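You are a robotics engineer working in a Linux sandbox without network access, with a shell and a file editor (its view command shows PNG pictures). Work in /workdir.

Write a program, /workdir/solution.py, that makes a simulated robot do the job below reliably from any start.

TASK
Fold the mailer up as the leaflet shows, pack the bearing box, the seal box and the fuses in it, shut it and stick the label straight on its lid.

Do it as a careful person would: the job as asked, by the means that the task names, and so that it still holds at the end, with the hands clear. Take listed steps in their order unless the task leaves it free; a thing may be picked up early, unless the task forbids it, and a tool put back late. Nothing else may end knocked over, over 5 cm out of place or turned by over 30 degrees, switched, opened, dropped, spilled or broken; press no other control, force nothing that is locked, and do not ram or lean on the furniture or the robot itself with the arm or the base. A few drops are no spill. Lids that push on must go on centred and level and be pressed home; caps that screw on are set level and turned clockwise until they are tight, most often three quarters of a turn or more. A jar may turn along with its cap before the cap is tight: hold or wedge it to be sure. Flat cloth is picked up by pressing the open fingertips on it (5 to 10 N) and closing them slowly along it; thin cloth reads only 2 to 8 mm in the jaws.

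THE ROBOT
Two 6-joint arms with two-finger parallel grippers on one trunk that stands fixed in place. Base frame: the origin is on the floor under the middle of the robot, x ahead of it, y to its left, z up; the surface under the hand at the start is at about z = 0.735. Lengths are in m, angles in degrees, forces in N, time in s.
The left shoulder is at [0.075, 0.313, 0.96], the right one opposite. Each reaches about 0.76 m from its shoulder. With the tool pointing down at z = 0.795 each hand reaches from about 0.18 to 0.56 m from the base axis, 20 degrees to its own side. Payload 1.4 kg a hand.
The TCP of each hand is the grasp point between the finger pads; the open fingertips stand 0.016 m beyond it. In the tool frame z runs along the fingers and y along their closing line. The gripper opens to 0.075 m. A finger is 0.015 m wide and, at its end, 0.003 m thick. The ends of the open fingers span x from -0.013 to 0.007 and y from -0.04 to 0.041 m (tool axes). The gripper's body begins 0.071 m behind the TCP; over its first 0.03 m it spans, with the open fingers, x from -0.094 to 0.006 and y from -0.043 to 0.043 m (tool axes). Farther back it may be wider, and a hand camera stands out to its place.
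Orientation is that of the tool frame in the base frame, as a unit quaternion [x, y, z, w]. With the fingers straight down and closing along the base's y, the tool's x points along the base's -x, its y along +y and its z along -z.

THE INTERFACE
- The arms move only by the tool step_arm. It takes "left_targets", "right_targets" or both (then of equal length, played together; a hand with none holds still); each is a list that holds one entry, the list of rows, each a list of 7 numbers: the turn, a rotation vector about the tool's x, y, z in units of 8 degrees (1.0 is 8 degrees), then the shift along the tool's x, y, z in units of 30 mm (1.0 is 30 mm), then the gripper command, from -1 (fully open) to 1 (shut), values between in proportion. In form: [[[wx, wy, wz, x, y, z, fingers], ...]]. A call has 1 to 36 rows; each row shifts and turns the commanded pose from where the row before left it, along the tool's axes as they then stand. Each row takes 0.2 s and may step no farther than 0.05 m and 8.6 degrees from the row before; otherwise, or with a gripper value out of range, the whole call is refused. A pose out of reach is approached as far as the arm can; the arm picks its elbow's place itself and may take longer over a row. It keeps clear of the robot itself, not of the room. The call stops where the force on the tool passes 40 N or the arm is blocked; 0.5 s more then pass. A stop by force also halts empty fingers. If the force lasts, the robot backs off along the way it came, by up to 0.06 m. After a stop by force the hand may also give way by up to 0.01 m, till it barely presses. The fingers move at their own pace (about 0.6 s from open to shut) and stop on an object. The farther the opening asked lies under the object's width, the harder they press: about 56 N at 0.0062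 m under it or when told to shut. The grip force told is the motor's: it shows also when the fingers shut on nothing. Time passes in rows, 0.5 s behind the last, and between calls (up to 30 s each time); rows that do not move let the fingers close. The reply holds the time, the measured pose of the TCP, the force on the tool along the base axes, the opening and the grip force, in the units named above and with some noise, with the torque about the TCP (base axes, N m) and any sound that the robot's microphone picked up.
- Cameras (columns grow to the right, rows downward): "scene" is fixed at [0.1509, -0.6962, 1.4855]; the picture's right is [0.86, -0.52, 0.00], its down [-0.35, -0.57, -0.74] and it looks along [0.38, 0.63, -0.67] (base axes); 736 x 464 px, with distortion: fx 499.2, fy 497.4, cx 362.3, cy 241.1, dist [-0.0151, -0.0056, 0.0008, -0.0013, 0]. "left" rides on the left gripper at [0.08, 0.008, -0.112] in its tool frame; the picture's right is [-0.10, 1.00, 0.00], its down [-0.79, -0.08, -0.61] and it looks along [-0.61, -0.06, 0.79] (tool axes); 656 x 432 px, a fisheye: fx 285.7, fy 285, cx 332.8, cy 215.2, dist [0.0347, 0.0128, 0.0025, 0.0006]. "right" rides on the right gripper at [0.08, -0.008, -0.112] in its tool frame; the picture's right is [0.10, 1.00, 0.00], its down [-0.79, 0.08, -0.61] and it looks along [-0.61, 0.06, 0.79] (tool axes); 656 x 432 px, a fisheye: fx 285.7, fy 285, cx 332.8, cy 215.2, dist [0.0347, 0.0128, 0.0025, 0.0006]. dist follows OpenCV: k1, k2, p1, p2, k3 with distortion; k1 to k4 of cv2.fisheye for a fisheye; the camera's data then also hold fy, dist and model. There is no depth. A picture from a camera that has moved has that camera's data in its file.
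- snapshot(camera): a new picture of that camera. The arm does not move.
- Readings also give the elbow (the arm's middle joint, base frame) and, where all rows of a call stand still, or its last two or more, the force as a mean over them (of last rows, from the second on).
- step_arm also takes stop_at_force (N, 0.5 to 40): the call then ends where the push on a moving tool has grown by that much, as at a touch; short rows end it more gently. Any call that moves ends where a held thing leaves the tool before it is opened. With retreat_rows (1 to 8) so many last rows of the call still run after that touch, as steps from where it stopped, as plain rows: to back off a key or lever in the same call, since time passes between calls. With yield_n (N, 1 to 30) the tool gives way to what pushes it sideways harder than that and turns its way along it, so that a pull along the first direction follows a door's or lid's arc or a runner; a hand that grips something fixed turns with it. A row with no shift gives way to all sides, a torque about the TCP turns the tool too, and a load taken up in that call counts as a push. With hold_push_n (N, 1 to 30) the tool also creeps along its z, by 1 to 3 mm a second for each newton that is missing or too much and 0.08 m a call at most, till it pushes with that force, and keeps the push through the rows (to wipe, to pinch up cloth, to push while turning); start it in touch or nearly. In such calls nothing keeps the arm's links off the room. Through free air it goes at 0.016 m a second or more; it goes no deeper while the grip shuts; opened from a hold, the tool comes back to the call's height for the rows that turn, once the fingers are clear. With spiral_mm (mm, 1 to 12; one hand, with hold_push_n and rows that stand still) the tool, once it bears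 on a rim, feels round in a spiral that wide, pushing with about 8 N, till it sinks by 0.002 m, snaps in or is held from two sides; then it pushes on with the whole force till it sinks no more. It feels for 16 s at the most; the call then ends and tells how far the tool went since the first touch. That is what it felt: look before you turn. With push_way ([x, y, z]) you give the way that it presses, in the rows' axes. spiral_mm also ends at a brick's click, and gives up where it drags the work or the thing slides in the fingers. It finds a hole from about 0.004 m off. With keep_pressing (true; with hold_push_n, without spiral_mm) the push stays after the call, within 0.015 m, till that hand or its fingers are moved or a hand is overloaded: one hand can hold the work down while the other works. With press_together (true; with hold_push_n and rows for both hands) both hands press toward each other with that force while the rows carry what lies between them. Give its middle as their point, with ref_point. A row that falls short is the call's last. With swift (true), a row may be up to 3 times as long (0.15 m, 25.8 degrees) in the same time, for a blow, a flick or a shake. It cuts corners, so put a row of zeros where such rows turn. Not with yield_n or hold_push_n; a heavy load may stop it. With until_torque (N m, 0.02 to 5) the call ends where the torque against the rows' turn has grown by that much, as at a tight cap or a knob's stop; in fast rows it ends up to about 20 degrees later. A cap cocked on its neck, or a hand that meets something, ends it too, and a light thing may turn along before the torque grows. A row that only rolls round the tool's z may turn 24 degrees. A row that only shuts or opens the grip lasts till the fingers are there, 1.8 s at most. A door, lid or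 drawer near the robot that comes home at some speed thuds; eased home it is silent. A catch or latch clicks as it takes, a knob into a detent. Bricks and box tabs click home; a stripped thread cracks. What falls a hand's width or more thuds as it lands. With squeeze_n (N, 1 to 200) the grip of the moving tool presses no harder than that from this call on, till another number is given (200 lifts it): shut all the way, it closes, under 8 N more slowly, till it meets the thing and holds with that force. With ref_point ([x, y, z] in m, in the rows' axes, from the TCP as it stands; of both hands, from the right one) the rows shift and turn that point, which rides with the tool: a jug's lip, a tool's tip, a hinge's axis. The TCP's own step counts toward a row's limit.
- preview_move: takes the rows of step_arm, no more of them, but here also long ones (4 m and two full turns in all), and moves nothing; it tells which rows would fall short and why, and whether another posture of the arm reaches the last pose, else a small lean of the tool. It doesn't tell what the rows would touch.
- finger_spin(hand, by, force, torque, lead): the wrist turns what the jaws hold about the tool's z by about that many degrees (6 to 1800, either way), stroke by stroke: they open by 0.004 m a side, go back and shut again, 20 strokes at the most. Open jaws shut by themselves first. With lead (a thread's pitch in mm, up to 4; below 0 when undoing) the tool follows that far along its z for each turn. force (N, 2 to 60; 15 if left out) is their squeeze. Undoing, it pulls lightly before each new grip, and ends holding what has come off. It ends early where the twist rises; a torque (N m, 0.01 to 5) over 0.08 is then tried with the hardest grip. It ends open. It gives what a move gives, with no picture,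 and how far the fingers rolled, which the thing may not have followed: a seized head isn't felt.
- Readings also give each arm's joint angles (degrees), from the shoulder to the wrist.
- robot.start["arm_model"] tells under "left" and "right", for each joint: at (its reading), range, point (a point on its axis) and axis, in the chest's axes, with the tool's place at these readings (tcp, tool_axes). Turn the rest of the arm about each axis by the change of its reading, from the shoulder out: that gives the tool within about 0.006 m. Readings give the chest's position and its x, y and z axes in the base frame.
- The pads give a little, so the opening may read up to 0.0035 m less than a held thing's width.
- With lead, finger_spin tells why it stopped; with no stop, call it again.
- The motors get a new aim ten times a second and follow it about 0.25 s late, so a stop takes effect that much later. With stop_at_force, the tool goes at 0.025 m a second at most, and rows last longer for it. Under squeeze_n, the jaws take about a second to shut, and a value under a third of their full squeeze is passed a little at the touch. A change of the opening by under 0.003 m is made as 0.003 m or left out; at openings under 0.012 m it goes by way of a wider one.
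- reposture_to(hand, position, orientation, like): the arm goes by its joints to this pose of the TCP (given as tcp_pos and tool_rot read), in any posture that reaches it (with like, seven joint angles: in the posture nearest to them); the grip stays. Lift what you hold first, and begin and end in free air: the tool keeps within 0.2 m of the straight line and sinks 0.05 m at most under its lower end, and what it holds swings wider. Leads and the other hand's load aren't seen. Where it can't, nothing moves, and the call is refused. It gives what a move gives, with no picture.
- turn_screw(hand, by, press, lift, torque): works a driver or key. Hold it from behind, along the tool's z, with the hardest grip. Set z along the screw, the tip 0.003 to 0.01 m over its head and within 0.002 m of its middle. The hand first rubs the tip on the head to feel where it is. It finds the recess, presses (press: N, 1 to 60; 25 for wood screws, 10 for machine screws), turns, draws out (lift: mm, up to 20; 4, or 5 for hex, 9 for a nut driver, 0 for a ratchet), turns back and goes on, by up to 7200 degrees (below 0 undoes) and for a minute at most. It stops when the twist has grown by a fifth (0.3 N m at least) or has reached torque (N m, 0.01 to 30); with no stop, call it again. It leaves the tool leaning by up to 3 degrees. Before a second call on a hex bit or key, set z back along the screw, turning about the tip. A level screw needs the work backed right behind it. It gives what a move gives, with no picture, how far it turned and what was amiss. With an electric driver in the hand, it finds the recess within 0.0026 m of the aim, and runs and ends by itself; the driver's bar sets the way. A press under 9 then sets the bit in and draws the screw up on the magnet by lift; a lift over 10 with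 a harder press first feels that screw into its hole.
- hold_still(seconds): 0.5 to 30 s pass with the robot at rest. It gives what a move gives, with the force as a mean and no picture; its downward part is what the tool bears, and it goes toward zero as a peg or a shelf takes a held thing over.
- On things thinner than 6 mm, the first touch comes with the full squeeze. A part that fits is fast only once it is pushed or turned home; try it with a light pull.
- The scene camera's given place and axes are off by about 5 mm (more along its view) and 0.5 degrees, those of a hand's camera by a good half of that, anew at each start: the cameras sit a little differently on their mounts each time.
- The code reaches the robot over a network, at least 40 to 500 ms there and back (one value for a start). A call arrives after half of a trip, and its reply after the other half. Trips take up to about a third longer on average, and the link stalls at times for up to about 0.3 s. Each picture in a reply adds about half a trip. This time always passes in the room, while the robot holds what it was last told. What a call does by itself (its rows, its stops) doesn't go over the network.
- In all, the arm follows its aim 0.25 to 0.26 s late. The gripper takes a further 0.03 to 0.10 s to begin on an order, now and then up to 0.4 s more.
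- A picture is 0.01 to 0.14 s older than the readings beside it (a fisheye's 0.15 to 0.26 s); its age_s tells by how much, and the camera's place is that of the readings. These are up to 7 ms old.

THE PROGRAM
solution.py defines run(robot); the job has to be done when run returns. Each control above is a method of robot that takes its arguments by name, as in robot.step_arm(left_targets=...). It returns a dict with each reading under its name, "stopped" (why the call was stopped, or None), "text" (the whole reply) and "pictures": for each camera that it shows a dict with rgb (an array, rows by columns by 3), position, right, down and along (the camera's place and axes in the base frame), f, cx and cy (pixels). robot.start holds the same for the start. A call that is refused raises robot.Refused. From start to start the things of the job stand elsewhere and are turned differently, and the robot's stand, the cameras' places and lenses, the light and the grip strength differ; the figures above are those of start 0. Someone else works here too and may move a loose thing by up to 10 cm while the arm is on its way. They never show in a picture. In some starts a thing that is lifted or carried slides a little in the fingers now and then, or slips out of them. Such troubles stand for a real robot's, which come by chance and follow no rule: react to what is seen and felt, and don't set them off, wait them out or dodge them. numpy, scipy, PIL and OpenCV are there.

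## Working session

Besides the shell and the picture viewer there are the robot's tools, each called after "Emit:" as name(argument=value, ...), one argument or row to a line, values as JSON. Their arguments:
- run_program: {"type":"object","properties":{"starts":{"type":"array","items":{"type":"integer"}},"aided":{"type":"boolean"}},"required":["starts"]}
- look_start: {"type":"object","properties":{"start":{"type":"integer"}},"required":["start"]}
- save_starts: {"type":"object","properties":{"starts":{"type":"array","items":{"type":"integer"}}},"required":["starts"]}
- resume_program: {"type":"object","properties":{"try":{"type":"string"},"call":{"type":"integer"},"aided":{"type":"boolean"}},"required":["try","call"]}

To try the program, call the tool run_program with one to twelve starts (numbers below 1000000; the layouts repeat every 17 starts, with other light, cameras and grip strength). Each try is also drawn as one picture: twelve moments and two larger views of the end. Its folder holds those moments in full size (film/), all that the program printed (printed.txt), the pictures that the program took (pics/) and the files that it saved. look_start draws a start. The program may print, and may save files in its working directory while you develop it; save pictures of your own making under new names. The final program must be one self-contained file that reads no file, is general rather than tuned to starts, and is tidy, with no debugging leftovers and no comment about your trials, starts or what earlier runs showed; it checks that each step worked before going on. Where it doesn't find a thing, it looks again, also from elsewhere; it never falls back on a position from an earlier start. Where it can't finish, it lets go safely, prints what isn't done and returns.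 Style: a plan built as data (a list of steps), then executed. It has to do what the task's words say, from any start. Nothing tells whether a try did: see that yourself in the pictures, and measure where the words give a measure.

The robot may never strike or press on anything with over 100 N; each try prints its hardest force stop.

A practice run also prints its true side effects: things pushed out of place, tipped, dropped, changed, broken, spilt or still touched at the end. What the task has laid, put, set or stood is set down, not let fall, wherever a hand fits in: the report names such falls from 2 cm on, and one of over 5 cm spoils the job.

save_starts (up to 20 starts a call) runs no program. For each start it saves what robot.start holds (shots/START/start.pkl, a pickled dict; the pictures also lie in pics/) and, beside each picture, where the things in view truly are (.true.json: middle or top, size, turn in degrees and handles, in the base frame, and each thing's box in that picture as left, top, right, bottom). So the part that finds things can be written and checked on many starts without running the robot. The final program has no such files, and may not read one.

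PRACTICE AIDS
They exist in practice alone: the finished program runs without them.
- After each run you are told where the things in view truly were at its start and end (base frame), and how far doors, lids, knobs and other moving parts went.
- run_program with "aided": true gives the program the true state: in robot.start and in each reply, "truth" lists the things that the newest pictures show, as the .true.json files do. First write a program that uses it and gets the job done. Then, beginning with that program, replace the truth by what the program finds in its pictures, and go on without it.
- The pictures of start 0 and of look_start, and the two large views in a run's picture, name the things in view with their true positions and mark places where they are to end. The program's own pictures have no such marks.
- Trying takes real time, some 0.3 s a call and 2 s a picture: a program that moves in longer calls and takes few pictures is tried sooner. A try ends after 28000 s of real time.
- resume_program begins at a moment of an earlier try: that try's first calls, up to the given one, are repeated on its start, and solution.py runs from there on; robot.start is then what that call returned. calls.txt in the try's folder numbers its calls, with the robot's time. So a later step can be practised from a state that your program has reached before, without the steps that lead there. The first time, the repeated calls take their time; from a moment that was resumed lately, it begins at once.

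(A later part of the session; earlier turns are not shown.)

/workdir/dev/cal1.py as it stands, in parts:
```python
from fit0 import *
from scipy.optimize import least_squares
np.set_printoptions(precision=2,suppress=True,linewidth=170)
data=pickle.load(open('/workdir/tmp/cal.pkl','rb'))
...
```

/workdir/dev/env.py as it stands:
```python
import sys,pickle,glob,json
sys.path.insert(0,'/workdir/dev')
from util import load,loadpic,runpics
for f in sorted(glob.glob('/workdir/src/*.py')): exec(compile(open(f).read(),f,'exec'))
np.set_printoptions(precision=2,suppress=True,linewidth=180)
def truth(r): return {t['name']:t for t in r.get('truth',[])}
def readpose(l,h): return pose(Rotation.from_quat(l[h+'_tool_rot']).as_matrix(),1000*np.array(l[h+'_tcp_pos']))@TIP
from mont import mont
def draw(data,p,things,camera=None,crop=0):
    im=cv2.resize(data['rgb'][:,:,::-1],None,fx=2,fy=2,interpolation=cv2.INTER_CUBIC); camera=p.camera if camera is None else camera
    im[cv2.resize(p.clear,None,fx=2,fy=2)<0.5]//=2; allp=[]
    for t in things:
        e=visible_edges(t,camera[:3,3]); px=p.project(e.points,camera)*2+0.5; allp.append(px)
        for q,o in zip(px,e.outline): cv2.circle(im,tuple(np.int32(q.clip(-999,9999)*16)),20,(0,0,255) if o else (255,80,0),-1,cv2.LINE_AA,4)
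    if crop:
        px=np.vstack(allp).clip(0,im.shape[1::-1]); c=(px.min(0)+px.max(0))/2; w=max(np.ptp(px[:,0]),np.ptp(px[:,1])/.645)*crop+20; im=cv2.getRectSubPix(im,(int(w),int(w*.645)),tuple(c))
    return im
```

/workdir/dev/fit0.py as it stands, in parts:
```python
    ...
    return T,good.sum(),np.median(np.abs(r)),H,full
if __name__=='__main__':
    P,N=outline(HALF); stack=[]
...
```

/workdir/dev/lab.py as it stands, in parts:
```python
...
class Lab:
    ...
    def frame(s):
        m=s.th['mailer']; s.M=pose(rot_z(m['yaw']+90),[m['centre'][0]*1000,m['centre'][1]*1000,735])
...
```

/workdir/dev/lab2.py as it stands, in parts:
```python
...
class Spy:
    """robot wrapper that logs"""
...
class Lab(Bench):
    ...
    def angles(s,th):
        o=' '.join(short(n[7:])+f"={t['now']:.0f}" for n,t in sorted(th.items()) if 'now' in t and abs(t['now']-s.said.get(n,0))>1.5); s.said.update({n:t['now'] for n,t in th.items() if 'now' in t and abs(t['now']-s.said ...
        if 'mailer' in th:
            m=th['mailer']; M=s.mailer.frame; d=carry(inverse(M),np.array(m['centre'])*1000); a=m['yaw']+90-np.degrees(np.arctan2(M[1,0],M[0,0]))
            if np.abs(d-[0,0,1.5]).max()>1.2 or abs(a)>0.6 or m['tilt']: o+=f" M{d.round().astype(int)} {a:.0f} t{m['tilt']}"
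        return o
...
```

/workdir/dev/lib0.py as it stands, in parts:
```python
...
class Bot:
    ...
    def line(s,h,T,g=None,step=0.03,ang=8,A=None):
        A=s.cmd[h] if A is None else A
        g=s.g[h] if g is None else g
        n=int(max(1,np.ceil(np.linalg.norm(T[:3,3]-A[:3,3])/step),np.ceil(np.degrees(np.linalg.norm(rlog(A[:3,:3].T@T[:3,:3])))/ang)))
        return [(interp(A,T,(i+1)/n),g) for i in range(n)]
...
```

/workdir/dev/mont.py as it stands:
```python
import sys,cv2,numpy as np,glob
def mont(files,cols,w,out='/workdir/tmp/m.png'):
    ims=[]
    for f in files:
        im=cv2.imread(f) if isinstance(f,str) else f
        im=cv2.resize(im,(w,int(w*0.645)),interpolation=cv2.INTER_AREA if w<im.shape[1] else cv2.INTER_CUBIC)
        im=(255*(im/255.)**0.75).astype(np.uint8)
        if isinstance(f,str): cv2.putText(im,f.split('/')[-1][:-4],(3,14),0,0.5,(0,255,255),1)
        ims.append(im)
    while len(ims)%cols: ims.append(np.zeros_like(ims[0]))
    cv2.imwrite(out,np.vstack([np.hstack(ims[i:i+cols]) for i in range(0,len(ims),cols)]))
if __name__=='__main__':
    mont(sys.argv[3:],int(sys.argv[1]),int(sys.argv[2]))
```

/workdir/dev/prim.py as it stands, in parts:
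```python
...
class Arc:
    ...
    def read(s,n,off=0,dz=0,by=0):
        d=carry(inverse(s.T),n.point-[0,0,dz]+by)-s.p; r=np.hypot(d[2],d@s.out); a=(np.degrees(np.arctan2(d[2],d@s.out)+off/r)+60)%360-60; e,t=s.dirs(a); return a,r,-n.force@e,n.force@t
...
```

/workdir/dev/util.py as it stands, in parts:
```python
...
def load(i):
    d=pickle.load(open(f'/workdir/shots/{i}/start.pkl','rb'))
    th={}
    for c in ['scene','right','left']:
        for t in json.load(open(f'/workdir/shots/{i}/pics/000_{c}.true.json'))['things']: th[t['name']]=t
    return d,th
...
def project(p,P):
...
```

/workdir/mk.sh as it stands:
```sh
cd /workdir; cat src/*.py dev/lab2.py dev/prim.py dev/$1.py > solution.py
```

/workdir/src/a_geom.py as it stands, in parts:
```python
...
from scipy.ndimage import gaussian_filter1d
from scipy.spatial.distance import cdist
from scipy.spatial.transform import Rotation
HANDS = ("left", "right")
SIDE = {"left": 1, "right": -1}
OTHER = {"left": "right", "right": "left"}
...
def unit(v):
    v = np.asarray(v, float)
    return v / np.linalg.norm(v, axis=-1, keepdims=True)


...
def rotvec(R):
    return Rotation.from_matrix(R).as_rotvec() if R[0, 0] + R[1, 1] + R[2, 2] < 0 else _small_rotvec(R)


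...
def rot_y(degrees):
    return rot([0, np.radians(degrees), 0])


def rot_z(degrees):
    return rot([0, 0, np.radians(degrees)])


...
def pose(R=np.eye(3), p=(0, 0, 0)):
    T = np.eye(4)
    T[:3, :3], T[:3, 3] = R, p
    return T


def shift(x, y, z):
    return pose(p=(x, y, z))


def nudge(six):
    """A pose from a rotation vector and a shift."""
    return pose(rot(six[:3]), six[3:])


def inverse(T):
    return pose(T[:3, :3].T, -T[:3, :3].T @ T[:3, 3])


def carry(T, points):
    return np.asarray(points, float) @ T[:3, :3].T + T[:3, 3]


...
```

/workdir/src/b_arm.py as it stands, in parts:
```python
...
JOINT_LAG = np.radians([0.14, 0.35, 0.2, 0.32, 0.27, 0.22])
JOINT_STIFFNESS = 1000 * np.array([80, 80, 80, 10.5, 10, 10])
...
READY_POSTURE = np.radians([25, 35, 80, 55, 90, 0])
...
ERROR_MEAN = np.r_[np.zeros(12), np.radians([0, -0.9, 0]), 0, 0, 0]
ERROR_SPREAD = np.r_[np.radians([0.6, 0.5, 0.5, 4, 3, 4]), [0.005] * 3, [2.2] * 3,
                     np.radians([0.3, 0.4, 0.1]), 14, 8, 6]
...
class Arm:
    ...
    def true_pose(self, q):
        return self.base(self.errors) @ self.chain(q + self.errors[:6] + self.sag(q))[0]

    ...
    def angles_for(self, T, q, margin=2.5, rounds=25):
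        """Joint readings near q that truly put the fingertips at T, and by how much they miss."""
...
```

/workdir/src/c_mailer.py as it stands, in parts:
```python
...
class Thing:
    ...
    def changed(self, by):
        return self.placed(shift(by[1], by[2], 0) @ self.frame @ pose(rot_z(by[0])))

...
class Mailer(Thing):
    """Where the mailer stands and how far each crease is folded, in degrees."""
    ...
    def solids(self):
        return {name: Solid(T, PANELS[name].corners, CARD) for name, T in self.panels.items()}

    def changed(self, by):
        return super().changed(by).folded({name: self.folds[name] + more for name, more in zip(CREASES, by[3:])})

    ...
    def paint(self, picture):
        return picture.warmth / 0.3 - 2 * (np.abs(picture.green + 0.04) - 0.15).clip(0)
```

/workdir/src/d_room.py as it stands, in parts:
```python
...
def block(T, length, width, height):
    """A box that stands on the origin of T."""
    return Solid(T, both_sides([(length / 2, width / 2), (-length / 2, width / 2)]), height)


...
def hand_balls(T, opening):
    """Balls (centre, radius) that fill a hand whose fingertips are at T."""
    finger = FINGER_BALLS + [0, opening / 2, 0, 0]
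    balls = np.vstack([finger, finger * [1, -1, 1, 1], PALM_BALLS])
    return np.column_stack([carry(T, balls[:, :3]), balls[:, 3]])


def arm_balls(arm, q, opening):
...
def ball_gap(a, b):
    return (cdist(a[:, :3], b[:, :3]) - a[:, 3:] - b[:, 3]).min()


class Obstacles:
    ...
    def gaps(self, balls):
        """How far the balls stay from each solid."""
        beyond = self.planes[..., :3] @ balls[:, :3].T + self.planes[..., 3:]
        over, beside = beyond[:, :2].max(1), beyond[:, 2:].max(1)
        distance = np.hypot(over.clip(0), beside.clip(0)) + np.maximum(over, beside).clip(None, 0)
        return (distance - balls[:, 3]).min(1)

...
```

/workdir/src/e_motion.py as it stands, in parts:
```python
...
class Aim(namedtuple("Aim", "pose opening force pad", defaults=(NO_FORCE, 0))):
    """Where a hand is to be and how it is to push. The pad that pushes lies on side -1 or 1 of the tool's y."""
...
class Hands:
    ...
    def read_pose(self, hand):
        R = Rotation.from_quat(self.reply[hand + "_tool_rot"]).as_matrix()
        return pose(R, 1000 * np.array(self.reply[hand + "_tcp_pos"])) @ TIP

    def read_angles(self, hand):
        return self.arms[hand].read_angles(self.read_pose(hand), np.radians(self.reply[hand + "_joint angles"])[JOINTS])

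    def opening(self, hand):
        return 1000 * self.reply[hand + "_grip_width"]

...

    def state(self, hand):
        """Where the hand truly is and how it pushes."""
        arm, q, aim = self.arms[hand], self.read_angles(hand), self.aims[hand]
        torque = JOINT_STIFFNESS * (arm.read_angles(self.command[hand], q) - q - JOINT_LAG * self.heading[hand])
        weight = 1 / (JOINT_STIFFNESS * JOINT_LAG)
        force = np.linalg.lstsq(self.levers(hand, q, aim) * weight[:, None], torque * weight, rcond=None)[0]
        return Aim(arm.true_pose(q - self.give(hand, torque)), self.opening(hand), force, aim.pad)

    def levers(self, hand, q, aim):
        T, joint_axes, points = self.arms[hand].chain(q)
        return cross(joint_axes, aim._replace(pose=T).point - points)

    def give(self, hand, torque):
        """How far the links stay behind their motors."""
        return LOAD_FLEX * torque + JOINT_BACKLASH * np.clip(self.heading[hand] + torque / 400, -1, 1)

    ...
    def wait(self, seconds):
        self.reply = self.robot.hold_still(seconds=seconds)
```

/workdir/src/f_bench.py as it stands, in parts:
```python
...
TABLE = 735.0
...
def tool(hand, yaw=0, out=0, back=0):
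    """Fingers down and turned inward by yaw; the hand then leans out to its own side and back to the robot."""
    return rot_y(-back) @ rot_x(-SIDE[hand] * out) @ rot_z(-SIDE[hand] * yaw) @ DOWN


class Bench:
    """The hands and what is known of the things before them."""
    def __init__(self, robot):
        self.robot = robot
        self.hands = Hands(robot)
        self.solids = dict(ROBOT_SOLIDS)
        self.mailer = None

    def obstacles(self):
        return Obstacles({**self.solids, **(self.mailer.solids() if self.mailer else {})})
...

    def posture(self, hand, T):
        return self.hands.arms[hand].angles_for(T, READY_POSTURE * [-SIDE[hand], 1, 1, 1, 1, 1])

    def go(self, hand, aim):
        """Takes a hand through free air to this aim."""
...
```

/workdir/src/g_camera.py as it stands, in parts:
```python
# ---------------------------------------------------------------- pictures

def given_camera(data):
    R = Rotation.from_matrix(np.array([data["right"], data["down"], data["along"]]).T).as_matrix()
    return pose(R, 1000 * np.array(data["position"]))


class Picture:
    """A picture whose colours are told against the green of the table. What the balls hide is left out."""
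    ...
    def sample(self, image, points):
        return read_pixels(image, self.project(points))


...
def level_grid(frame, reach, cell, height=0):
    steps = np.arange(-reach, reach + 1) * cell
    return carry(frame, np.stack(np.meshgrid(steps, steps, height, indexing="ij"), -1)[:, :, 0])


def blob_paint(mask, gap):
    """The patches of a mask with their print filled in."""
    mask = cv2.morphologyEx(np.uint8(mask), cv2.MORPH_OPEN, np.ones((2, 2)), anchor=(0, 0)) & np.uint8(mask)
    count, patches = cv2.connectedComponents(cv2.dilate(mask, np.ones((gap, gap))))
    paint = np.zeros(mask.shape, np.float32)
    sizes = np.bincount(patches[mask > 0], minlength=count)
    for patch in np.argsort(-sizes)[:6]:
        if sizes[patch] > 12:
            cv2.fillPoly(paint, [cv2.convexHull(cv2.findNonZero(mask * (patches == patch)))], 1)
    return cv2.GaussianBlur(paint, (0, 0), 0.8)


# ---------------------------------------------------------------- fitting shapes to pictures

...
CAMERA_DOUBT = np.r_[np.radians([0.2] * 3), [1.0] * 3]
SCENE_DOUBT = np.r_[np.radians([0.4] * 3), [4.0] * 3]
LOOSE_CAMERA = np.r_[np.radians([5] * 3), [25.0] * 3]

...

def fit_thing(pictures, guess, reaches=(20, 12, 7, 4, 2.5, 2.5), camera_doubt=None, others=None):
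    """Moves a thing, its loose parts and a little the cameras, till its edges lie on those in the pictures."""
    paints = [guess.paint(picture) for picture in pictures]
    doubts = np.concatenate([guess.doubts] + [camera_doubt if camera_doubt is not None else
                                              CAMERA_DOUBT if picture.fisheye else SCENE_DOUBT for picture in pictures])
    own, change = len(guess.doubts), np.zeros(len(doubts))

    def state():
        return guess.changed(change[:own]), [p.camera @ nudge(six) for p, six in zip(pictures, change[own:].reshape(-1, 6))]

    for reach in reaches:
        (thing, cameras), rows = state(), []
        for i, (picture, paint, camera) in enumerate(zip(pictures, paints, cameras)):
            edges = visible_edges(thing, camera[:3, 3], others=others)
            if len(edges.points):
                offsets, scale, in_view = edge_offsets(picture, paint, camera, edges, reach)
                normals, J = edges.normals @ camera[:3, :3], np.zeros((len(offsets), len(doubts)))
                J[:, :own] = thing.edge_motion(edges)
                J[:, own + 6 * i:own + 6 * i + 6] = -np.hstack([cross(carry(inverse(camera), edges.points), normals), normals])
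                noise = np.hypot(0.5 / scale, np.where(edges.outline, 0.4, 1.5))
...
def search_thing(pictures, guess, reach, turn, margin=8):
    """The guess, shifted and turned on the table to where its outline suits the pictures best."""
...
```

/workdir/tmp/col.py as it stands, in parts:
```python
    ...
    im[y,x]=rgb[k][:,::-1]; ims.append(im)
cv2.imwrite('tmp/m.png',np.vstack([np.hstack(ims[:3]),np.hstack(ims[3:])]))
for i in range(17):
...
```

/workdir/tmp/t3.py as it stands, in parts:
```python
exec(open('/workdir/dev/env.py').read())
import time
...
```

```bash
cd /workdir; python3 - <<'E'
s=open('/workdir/src/g_camera.py').read()
s=s.replace('''SCENE_DOUBT = np.r_[np.radians([0.4] * 3), [4.0] * 3]
''','')
s=s.replace('''def fit_thing(pictures, guess, reaches=(20, 12, 7, 4, 2.5, 2.5), camera_doubt=None, others=None):''','''def fit_thing(pictures, guess, reach=20, camera_doubt=CAMERA_DOUBT, others=None):''')
s=s.replace('''    doubts = np.concatenate([guess.doubts] + [camera_doubt if camera_doubt is not None else
                                              CAMERA_DOUBT if picture.fisheye else SCENE_DOUBT for picture in pictures])
''','''    doubts = np.concatenate([guess.doubts] + [camera_doubt] * len(pictures))
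''')
s=s.replace("    for reach in reaches:\n","    for reach in [*np.geomspace(reach, 2.5, 3 + int(reach / 7)), 2.5]:\n")
open('/workdir/src/g_camera.py','w').write(s)
s=open('/workdir/src/a_geom.py').read()
s=s.replace('''def inverse(T):''','''def six_of(T):
    return np.concatenate([rotvec(T[:3, :3]), T[:3, 3]])


def inverse(T):''')
s=s.replace("from scipy.spatial.distance","from scipy.optimize import least_squares\nfrom scipy.spatial.distance")
open('/workdir/src/a_geom.py','w').write(s)
s=open('/workdir/src/f_bench.py').read()
s=s.replace("        self.mailer = None\n","        self.mailer = None\n        self.scene_errors = np.zeros(6)\n")
open('/workdir/src/f_bench.py','w').write(s)
E
cat > src/h_sight.py <<'E'
# ---------------------------------------------------------------- looking

Shot = namedtuple("Shot", "name data angles mount")
Sighting = namedtuple("Sighting", "shot picture place weights")
SCENE_SPREAD = np.r_[np.radians([0.5] * 3), 5, 5, 10]
ARM_UNREST = np.r_[np.radians([0.06] * 3), [0.4] * 3]
TABLE_MIDDLE = shift(400, -50, TABLE)


def shoot(bench, name, reply=None):
    data, hands = (reply or bench.robot.snapshot(camera=name))["pictures"][name], bench.hands
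    if name not in HANDS:
        return Shot(name, data, None, given_camera(data))
    return Shot(name, data, hands.link_angles(name), inverse(hands.read_pose(name)) @ given_camera(data))


def true_camera(bench, shot):
    if shot.name not in HANDS:
        return shot.mount @ nudge(bench.scene_errors)
    arm = bench.hands.arms[shot.name]
    return arm.true_pose(shot.angles) @ shot.mount @ nudge(arm.errors[6:12])


def develop(bench, shot):
    hands = bench.hands
    balls = [arm_balls(hands.arms[hand], hands.link_angles(hand), hands.opening(hand)) for hand in HANDS]
    return Picture(shot.data, true_camera(bench, shot), np.vstack(balls))


def sight_blank(bench, shot, guess, reach, turn):
    """Where the camera stood as seen from the flat blank, or None if the picture does not show the blank well."""
    picture = develop(bench, shot)
    blank = search_thing([picture], replace(guess, doubts=guess.doubts * 1e-4), reach, turn, margin=14)
    fit = fit_thing([picture], blank, 40, LOOSE_CAMERA)
    if fit.share < 0.8 or fit.count < 90:
        return None
    spread = 2 * np.linalg.inv(fit.certainty[-6:, -6:]) + np.diag(ARM_UNREST ** 2)
    return Sighting(shot, picture, inverse(blank.frame) @ fit.cameras[0], np.linalg.cholesky(np.linalg.inv(spread)).T)


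def on_table(T):
    return pose(rot_z(np.degrees(np.arctan2(T[1, 0], T[0, 0]))), [T[0, 3], T[1, 3], TABLE])


def varied_views(bench, hand, count, chance):
    """Poses in which a hand sees the blank, with postures as unlike as can be, in an order that is short to drive."""
    arm, obstacles, other, views = bench.hands.arms[hand], bench.obstacles(), bench.balls(OTHER[hand]), []
    for _ in range(1500):
        R = tool(hand, *chance.uniform([-70, -10, -25], [150, 50, 45]))
        sight = chance.uniform(220, 400) * unit(chance.normal([-0.3, 0, 0.95], [0.08, 0.25, 0]))
        T = pose(R, carry(bench.mailer.frame, [50, 0, 0]) - R @ (sight + [80, 0, -128]))
        if len(views) < 50 and obstacles.gaps(hand_balls(T, 0)).min() > 30:
            q, miss = bench.posture(hand, T, margin=8)
            balls = arm_balls(arm, q, 0)
            if miss < 1 and obstacles.gaps(balls).min() > 30 and ball_gap(balls, other) > 60:
                views.append((T, q))
    postures, chosen, tour = np.array([bench.hands.angles[hand]] + [q for _, q in views]), [0], [0]
    unlike = cdist(postures, postures)
    for _ in range(min(count, len(views))):
        chosen.append(unlike[chosen].min(0).argmax())
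    while len(tour) < len(chosen):
        tour.append(min(set(chosen) - set(tour), key=unlike[tour[-1]].item))
    return [views[i - 1][0] for i in tour[1:]]


def adjust_errors(bench, sightings):
    """Finds the errors of the arms and cameras and the blank's place; gives how badly each sighting agrees."""
    mean, spread = np.r_[ERROR_MEAN, ERROR_MEAN, np.zeros(9)], np.r_[ERROR_SPREAD, ERROR_SPREAD, SCENE_SPREAD, 20, 100, 100]
    guess, (left, right) = bench.mailer, bench.hands.arms.values()

    def misses(shares):
        left.errors, right.errors, bench.scene_errors, moved = np.split(mean + shares * spread, [18, 36, 42])
        bench.mailer = guess.changed(moved)
        return np.array([s.weights @ six_of(inverse(bench.mailer.frame @ s.place) @ true_camera(bench, s.shot))
                         for s in sightings])

    best = least_squares(lambda shares: np.append(misses(shares), shares), np.zeros(len(mean)), ftol=1e-3).x
    return np.linalg.norm(misses(best), axis=1)


E
python3 - <<'E'
s=open('/workdir/src/e_motion.py').read()
old=s[s.index("    def state(self, hand):"):s.index("    def levers(")]
new='''    def torque(self, hand):
        q = self.read_angles(hand)
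        return JOINT_STIFFNESS * (self.arms[hand].read_angles(self.command[hand], q) - q - JOINT_LAG * self.heading[hand])

    def link_angles(self, hand):
        return self.read_angles(hand) - self.give(hand, self.torque(hand))

    def state(self, hand):
        """Where the hand truly is and how it pushes."""
        q, aim, weight = self.link_angles(hand), self.aims[hand], 1 / (JOINT_STIFFNESS * JOINT_LAG)
        force = np.linalg.lstsq(self.levers(hand, q, aim) * weight[:, None], self.torque(hand) * weight, rcond=None)[0]
        return Aim(self.arms[hand].true_pose(q), self.opening(hand), force, aim.pad)

'''
open('/workdir/src/e_motion.py','w').write(s.replace(old,new))
s=open('/workdir/src/f_bench.py').read()
s=s.replace('''    def posture(self, hand, T):
        return self.hands.arms[hand].angles_for(T, READY_POSTURE * [-SIDE[hand], 1, 1, 1, 1, 1])''','''    def posture(self, hand, T, margin=2.5):
        return self.hands.arms[hand].angles_for(T, READY_POSTURE * [-SIDE[hand], 1, 1, 1, 1, 1], margin)''')
open('/workdir/src/f_bench.py','w').write(s)
E
cat > dev/e20.py <<'E'
def run(robot):
    b=Bench(Spy(robot)); H=b.hands; t0=time.process_time()
    S=[sight_blank(b,shoot(b,n,robot.start),Mailer(TABLE_MIDDLE),350,180) for n in ('scene','right','left')]; print('start',[s is not None for s in S])
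    b.solids['unknown']=block(shift(600,0,TABLE),1200,3000,85); b.solids['far']=block(shift(760,0,TABLE),400,3000,400); shots=[]
    rest={h:Aim(pose(tool(h,out=15,back=5),[340,SIDE[h]*330-50,TABLE+230]),0) for h in HANDS}
    for h in HANDS: b.go(h,rest[h])
    H.wait(.5); shots=[shoot(b,n) for n in ('scene','right','left')]
    S=[sight_blank(b,s,Mailer(TABLE_MIDDLE),350,180) for s in shots]; print('rest',[s is not None for s in S]); S=[s for s in S if s]
    b.mailer=Mailer(on_table(S[0].picture.camera@inverse(S[0].place))); rng=np.random.default_rng(0)
    for h in HANDS:
        for T in varied_views(b,h,7,rng):
            b.go(h,Aim(T,0)); H.wait(.5); shots.append(shoot(b,h)); s=sight_blank(b,shots[-1],b.mailer,110,20)
            if s: S.append(s)
            else: print('miss',b.robot.calls)
        b.go(h,rest[h])
    print(adjust_errors(b,S)); m=b.robot.th['mailer']; print(b.mailer.frame[:2,3]-1000*np.array(m['centre'][:2]),'cpu %.0f'%(time.process_time()-t0))
    pickle.dump((b.robot.log,shots),open('log.pkl','wb'))
E
sh mk.sh e20
```

```text
(no output)
```

Emit:
run_program(
  starts=[0],
  aided=true,
)

```text
start 0: the program crashed; ended at 93 s after 50 calls; force stops 0; side effects: none; picture: runs/055_start0/film.png
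truly, at the start (base frame, m): mailer middle [0.364, -0.08, 0.736], turned -92.0 degrees; bearing box middle [0.63, 0.273, 0.753], turned 65.0 degrees; mailer inside top [0.368, -0.08, 0.738], turned -92.0 degrees; seal box middle [0.562, 0.324, 0.758], turned 54.0 degrees; fuses middle [0.493, 0.375, 0.755], turned 64.0 degrees; label middle [0.409, -0.417, 0.81], turned -79.0 degrees; mailer front wall middle [0.279, -0.077, 0.736], turned to 0.0 degrees (shut 90.0, open 0.0); mailer right front ear middle [0.276, -0.192, 0.736], turned to -0.0 degrees (shut 90.0, open 0.0); mailer right outer wall middle [0.36, -0.202, 0.736], turned to -0.0 degrees (shut 90.0, open 0.0); mailer right wall top middle [0.358, -0.235, 0.736], turned to 0.0 degrees (shut 90.0, open 0.0); mailer back wall middle [0.449, -0.083, 0.736], turned to -0.0 degrees (shut 90.0, open 0.0); mailer right inner wall middle [0.357, -0.267, 0.736], turned to 0.0 degrees (shut 90.0, open 0.0); mailer right back ear middle [0.444, -0.198, 0.736], turned to 0.0 degrees (shut 90.0, open 0.0); mailer left front ear middle [0.283, 0.038, 0.736], turned to -0.0 degrees (shut 90.0, open 0.0); mailer left outer wall middle [0.368, 0.042, 0.736], turned to -0.0 degrees (shut 90.0, open 0.0); mailer left wall top middle [0.369, 0.075, 0.736], turned to 0.0 degrees (shut 90.0, open 0.0)
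truly, at the end (base frame, m): mailer middle [0.364, -0.08, 0.736], turned -92.0 degrees; bearing box middle [0.63, 0.273, 0.753], turned 65.0 degrees; mailer inside top [0.368, -0.08, 0.738], turned -92.0 degrees; seal box middle [0.562, 0.324, 0.758], turned 54.0 degrees; fuses middle [0.493, 0.375, 0.755], turned 64.0 degrees; label middle [0.409, -0.417, 0.81], turned -79.0 degrees; label feeder middle [0.451, -0.409, 0.772], turned -79.0 degrees; mailer right inner wall middle [0.357, -0.267, 0.736], turned to 0.0 degrees (shut 90.0, open 0.0); mailer right wall top middle [0.358, -0.235, 0.736], turned to 0.0 degrees (shut 90.0, open 0.0); mailer left inner wall middle [0.37, 0.107, 0.736], turned to 0.0 degrees (shut 90.0, open 0.0); mailer right outer wall middle [0.36, -0.202, 0.736], turned to -0.0 degrees (shut 90.0, open 0.0); mailer right front ear middle [0.276, -0.192, 0.736], turned to -0.0 degrees (shut 90.0, open 0.0); mailer left wall top middle [0.369, 0.075, 0.736], turned to 0.0 degrees (shut 90.0, open 0.0); mailer right back ear middle [0.444, -0.198, 0.736], turned to 0.0 degrees (shut 90.0, open 0.0); spares board middle [0.562, 0.324, 0.739], turned 61.0 degrees; mailer left outer wall middle [0.368, 0.042, 0.736], turned to -0.0 degrees (shut 90.0, open 0.0)
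truly, parts that move: mailer front wall turns from 90 (shut) to 0 (open) degrees: 0 at the start, 0 to 0 on the way, 0 at the end; mailer right front ear turns from 90 (shut) to 0 (open) degrees: -0 at the start, -0 to -0 on the way, -0 at the end; mailer right outer wall turns from 90 (shut) to 0 (open) degrees: -0 at the start, -0 to -0 on the way, -0 at the end; mailer right wall top turns from 90 (shut) to 0 (open) degrees: 0 at the start, 0 to 0 on the way, 0 at the end; mailer back wall turns from 90 (shut) to 0 (open) degrees: -0 at the start, -0 to -0 on the way, -0 at the end; mailer right inner wall turns from 90 (shut) to 0 (open) degrees: 0 at the start, 0 to 0 on the way, 0 at the end; mailer right back ear turns from 90 (shut) to 0 (open) degrees: 0 at the start, 0 to 0 on the way, 0 at the end; mailer left front ear turns from 90 (shut) to 0 (open) degrees: -0 at the start, -0 to -0 on the way, -0 at the end
start [True, True, True]
rest [True, True, True]
[0.6 1.1 3.2 1.6 1.2 1.6 1.2 1.5 1.2 1.3 1.1 2.1 1.1 1.8 1.3 1.  2.4]
[ 1.4 -0.9] cpu 5
Traceback (most recent call last):
  File "solution.py", line 1159, in run
    pickle.dump((b.robot.log,shots),open('log.pkl','wb'))
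    ~~~~~~~~~~~^^^^^^^^^^^^^^^^^^^^^^^^^^^^^^^^^^^^^^^^^^
_pickle.PicklingError: Can't pickle <class '<run_path>.Shot'>: import of module '<run_path>' failed
```

```bash
cd /workdir; cat > tmp/t4.py <<'E'
exec(open('/workdir/dev/env.py').read())
def aligned(i):
    d,th=load(i)
    class F: start=d
    b=Bench(F); m=th['mailer']; M=pose(rot_z(m['yaw']+90),[m['centre'][0]*1000,m['centre'][1]*1000,TABLE]); b.mailer=Mailer(M); P=[]
    for n in ('scene','right','left'):
        s=sight_blank(b,shoot(b,n,d),Mailer(TABLE_MIDDLE),350,180)
        if s: s.picture.camera=M@s.place; s.picture.data=s.shot.data; s.picture.name=n; P.append(s.picture)
    return b,th,P
if __name__=='__main__':
  ims=[]
  for i in range(17):
    b,th,P=aligned(i); G=level_grid(TABLE_MIDDLE,130,5)[40:-20]
    bare=sum(p.sample(cv2.GaussianBlur(np.float32((np.abs(p.green)<0.04)&(np.abs(p.warmth)<0.09)&(p.light>-0.7)),(0,0),1.5)*p.clear,G)>0.7 for p in P)
    im=P[0].data['rgb']; px=P[0].project(G); top=cv2.remap(im,np.float32(px),None,cv2.INTER_LINEAR)[:,:,::-1].copy(); top[bare>0]=top[bare>0]//2+np.uint8([0,60,0]); top[bare>1]+=np.uint8([0,40,0])
    top=cv2.resize(top[::-1,::-1],None,fx=1.45,fy=1.45); cv2.putText(top,f'{i} '+''.join(p.name[0] for p in P),(3,14),0,0.5,(0,255,255))
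    for x in (300,400,500,600,700): y=int((950-x)/5*1.45); cv2.line(top,(0,y),(top.shape[1],y),(255,255,255) if x==600 else (90,90,90))
    cv2.line(top,(int(600/5*1.45),0),(int(600/5*1.45),400),(90,90,90)); ims.append(top)
  ims+=[ims[0]*0]*3; cv2.imwrite('tmp/m.png',np.vstack([np.hstack(ims[i:i+5]) for i in range(0,20,5)]))
E
python3 tmp/t4.py
```

```text
(no output)
```

View /workdir/tmp/m.png

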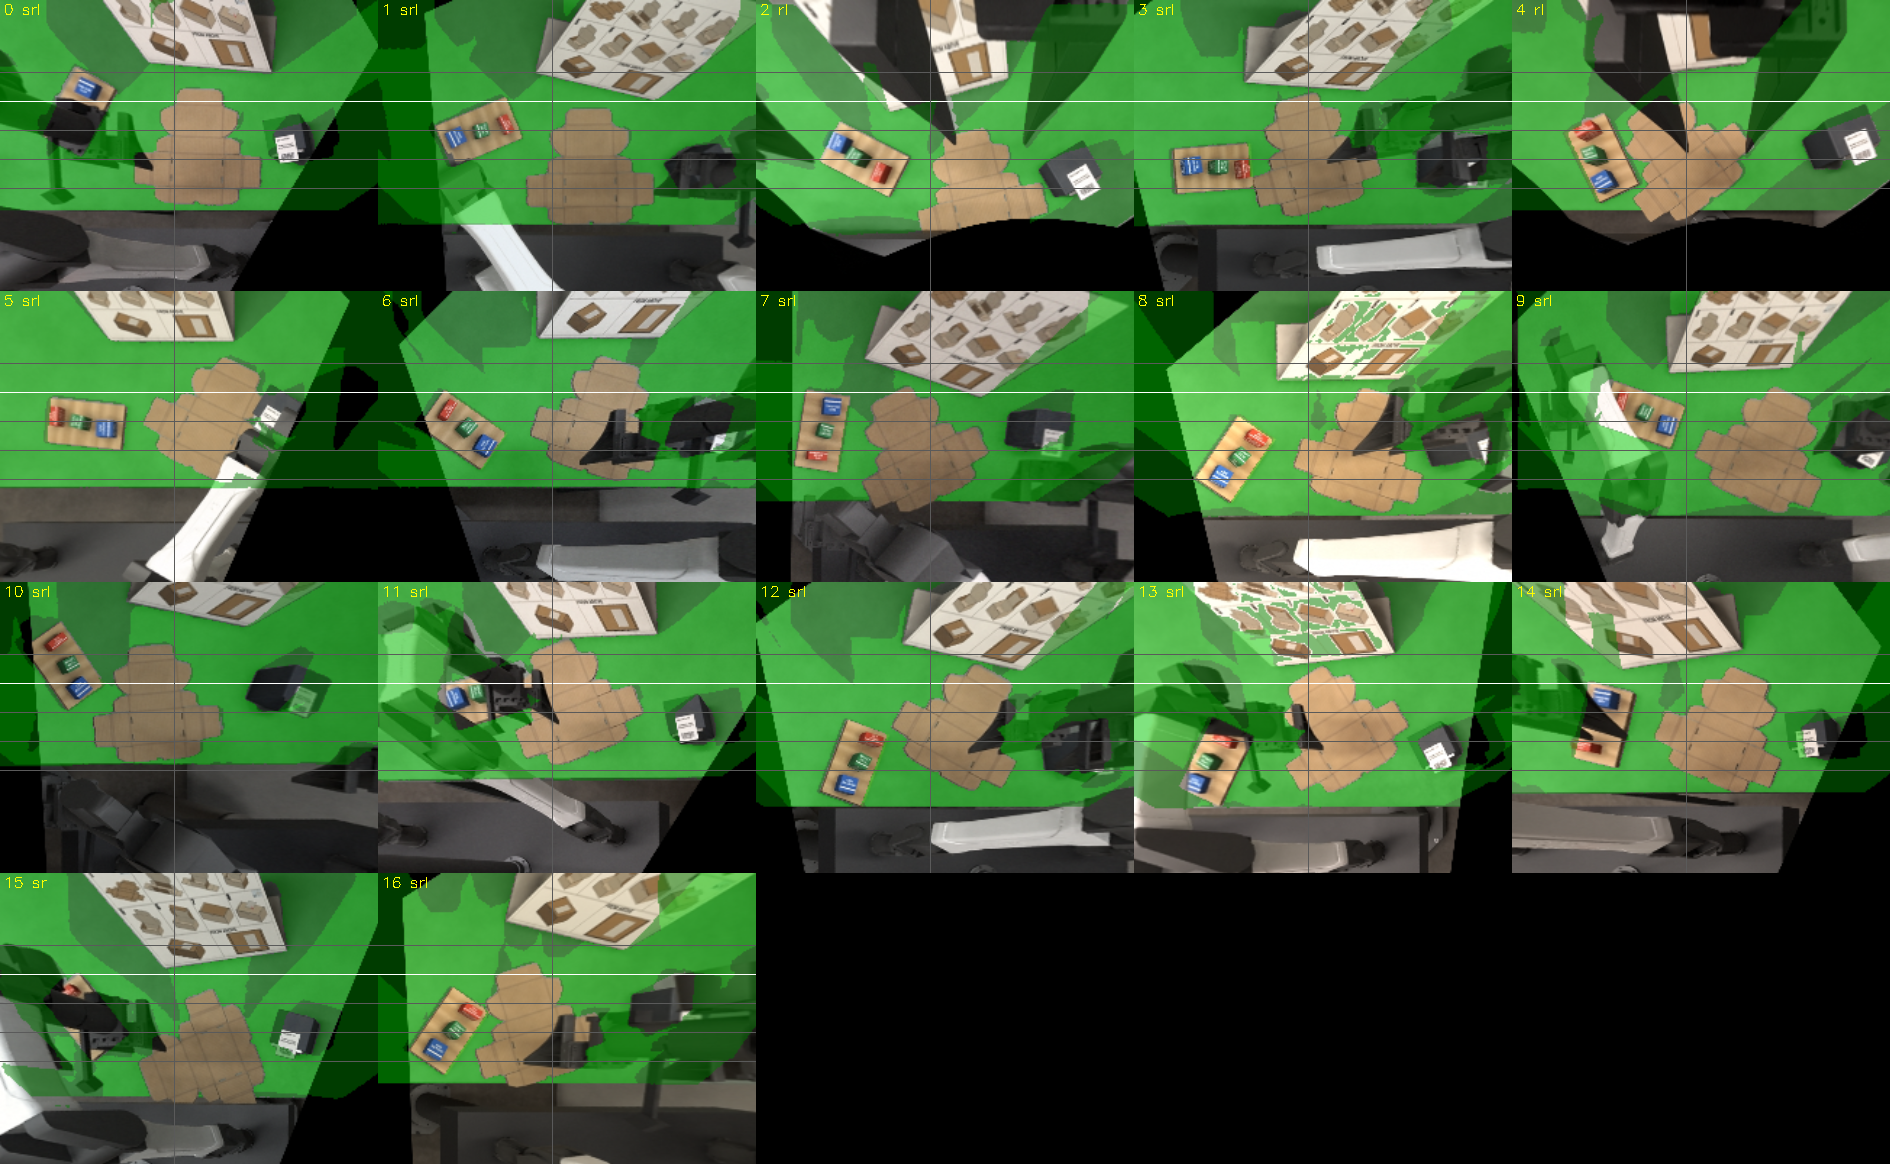

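```bash
cd /workdir; python3 - <<'E'
s=open('/workdir/src/g_camera.py').read()
i=s.index('def blob_paint'); j=s.index('# ---------------------------------------------------------------- fitting')
s=s[:i]+'''def patches(mask):
    """The largest patches of a mask, with the print on them filled in."""
    mask = cv2.morphologyEx(np.uint8(mask), cv2.MORPH_CLOSE, np.ones((9, 9)))
    paint = np.zeros(mask.shape, np.float32)
    for rim in sorted(cv2.findContours(mask, cv2.RETR_EXTERNAL, cv2.CHAIN_APPROX_SIMPLE)[0], key=cv2.contourArea)[-8:]:
        cv2.fillPoly(paint, [cv2.convexHull(rim)], 1)
    return cv2.GaussianBlur(paint, (0, 0), 0.8)


def brown(picture):
    return picture.warmth / 0.3 - 2 * (np.abs(picture.green + 0.04) - 0.15).clip(0)


def white(picture):
    paint = np.minimum(-picture.green / 0.07, 1 + picture.light / 0.5).clip(0, 1)
    return cv2.morphologyEx(np.minimum(paint, 1.2 - brown(picture)), cv2.MORPH_CLOSE, np.ones((7, 7)))


Kind = namedtuple("Kind", "size paint")
KINDS = {"bearing box": Kind((55, 55, 19), lambda picture: patches(picture.warmth < -0.28)),
         "seal box": Kind((44, 44, 28), lambda picture: patches(picture.green > 0.22)),
         "fuses": Kind((62, 30, 22), lambda picture: patches(picture.green < -0.28)),
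         "board": Kind((150, 260, 9), brown),
         "label": Kind((80, 60, 0.2), white),
         "leaflet": Kind((425, 3, 70), white)}


@dataclass(eq=False)
class Piece(Thing):
    """A thing in the shape of a box that stands on its frame."""
    name: str

    @property
    def size(self):
        return KINDS[self.name].size

    def solids(self):
        return {self.name: block(self.frame, *self.size)}

    def paint(self, picture):
        return KINDS[self.name].paint(picture)


class Leaflet(Piece):
    """The lowest strip of the leaflet, which leans away from the robot."""

    def solids(self, height=70):
        return {self.name: block(self.frame @ pose(rot_y(25)), 3, 425, height)}

    def is_straight(self, points):
        return points[:, 2] < 69


'''+s[j:]
open('/workdir/src/g_camera.py','w').write(s)
s=open('/workdir/src/c_mailer.py').read()
s=s.replace("        return picture.warmth / 0.3 - 2 * (np.abs(picture.green + 0.04) - 0.15).clip(0)\n","        return brown(picture)\n")
open('/workdir/src/c_mailer.py','w').write(s)
E
cat > tmp/t5.py <<'E'
__name__='x'; exec(open('/workdir/tmp/t4.py').read()); import time
ims=[]
class Tall(Leaflet):
    def solids(s): return super().solids(350)
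    def is_straight(s,p): return True
for i in range(17):
    b,th,P=aligned(i); o=''; found=[]; t0=time.time()
    for name,z,c,reach,turn,margin in (('board',0,(480,300),330,90,10),('bearing box',9,0,130,45,7),('seal box',9,0,130,45,7),('fuses',9,0,130,90,7),('label',75,(420,-430),250,90,8),('leaflet',0,(720,-50),230,30,12)):
        F=shift(*(c or found[0].frame[:2,3]),TABLE+z); g=(Leaflet if name=='leaflet' else Piece)(F,name)
        r=fit_thing(P,search_thing(P,g,reach,turn,margin),12); found.append(r.thing); t=th.get({'board':'spares board'}.get(name,name)); T=r.thing.frame; yaw=np.degrees(np.arctan2(T[1,0],T[0,0]))
        o+=f' |{name[:2]} {r.count:.0f}/{r.share:.2f} '+('%.0f,%.0f,%.0f'%(*(T[:2,3]-1000*np.array(t['centre'][:2])),(yaw-t['yaw']+45)%90-45) if t else '@%.0f,%.0f,%.0f'%(*T[:2,3],yaw))
    print(i,o,'%.1f'%(time.time()-t0)); ims.append(draw(P[0].data,P[0],found[:-1]+[Tall(found[-1].frame,'leaflet')]))
mont(ims[:12],4,480)
E
python3 tmp/t5.py
```

```text
0  |bo 219/0.86 @563,328,61 |be 52/0.62 10,10,-8 |se 36/1.00 6,9,0 |fu 41/0.93 3,2,1 |la 43/0.47 -2,0,0 |le 232/0.98 @720,-125,-5 0.4
1  |bo 313/0.93 @495,257,22 |be 63/0.74 6,-2,-1 |se 80/0.98 6,2,0 |fu 99/0.99 6,1,1 |la 24/0.22 280,208,-43 |le 212/0.95 @655,-146,-13 0.4
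2  |bo 234/0.91 -0,-0,0 |be 57/0.68 8,8,-3 |se 62/0.95 4,4,1 |fu 71/0.99 2,3,0 |la 21/0.46 0,1,-0 |le 107/0.92 @623,-61,16 0.3
3  |bo 376/0.92 -2,2,1 |be 93/0.74 0,7,2 |se 108/1.00 0,4,1 |fu 108/1.00 1,1,1 |la 48/1.00 -3,11,0 |le 177/0.94 @654,13,-4 0.4
4  |bo 237/0.97 @401,285,-65 |be 47/0.56 1,-0,-1 |se 63/0.88 2,1,2 |fu 14/0.37 24,2,6 |la 45/0.98 -6,12,0 |le 74/0.87 @708,7,6 0.3
5  |bo 348/0.94 0,1,0 |be 70/0.56 -0,-4,-7 |se 78/0.78 2,-2,-5 |fu 49/0.68 1,6,-11 |la 42/0.70 13,-4,-1 |le 196/0.98 @780,7,-0 0.4
6  |bo 313/0.97 1,1,-0 |be 86/0.74 7,8,0 |se 83/0.97 5,4,0 |fu 74/1.00 5,5,0 |la 95/0.94 -4,7,1 |le 176/0.94 @790,-157,1 0.4
7  |bo 333/0.90 @470,380,81 |be 83/0.78 4,-5,1 |se 88/0.96 3,-2,1 |fu 95/1.00 2,0,-0 |la 79/0.58 -1,3,-0 |le 172/0.92 @653,29,-18 0.4
8  |bo 362/0.99 @371,260,56 |be 79/0.76 -2,6,1 |se 101/0.94 -1,3,1 |fu 95/0.98 1,3,0 |la 92/0.98 -0,10,1 |le 136/0.72 @646,-99,1 0.4
9  |bo 304/0.92 @521,156,-19 |be 94/0.75 3,-3,-4 |se 94/0.91 4,-1,-2 |fu 68/0.94 5,1,-1 |la 54/0.78 -5,3,-2 |le 229/0.95 @680,-147,2 0.4
10  |bo 234/0.85 @661,387,-55 |be 52/0.62 7,1,-6 |se 61/0.85 1,2,1 |fu 66/0.92 4,3,1 |la 67/0.63 -4,-1,-0 |le 172/0.93 @843,-45,-12 0.4
11  |bo 180/0.81 @552,223,18 |be 68/0.80 -1,7,2 |se 76/0.88 0,3,5 |fu 58/0.81 1,3,3 |la 70/0.76 -1,7,-1 |le 177/0.77 @763,-149,2 0.4
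12  |bo 380/0.98 1,1,-0 |be 102/0.81 2,5,1 |se 104/0.96 3,3,0 |fu 100/0.97 4,3,-2 |la 46/1.00 -5,12,-1 |le 148/0.81 @694,-107,-12 0.4
13  |bo 239/0.96 @330,312,64 |be 45/0.90 -5,8,1 |se 42/0.46 -5,2,-40 |fu 82/0.99 -1,6,0 |la 107/0.79 1,8,1 |le 144/0.77 @685,-88,6 0.4
14  |bo 311/0.87 -2,-0,0 |be 84/0.76 5,1,2 |se 57/0.84 2,2,-1 |fu 95/0.97 -0,3,0 |la 45/0.49 -1,-3,0 |le 181/0.92 @684,16,9 0.4
15  |bo 157/1.00 @453,296,-51 |be 22/0.52 8,9,8 |se 35/0.97 8,7,5 |fu 36/1.00 11,8,2 |la 53/0.58 -3,2,0 |le 140/1.00 @655,-176,8 0.3
16  |bo 372/0.92 0,2,-1 |be 96/0.76 5,3,0 |se 101/0.94 5,2,1 |fu 107/0.99 6,0,-1 |la 41/0.64 -2,2,-1 |le 118/0.85 @740,-43,-14 0.4
```

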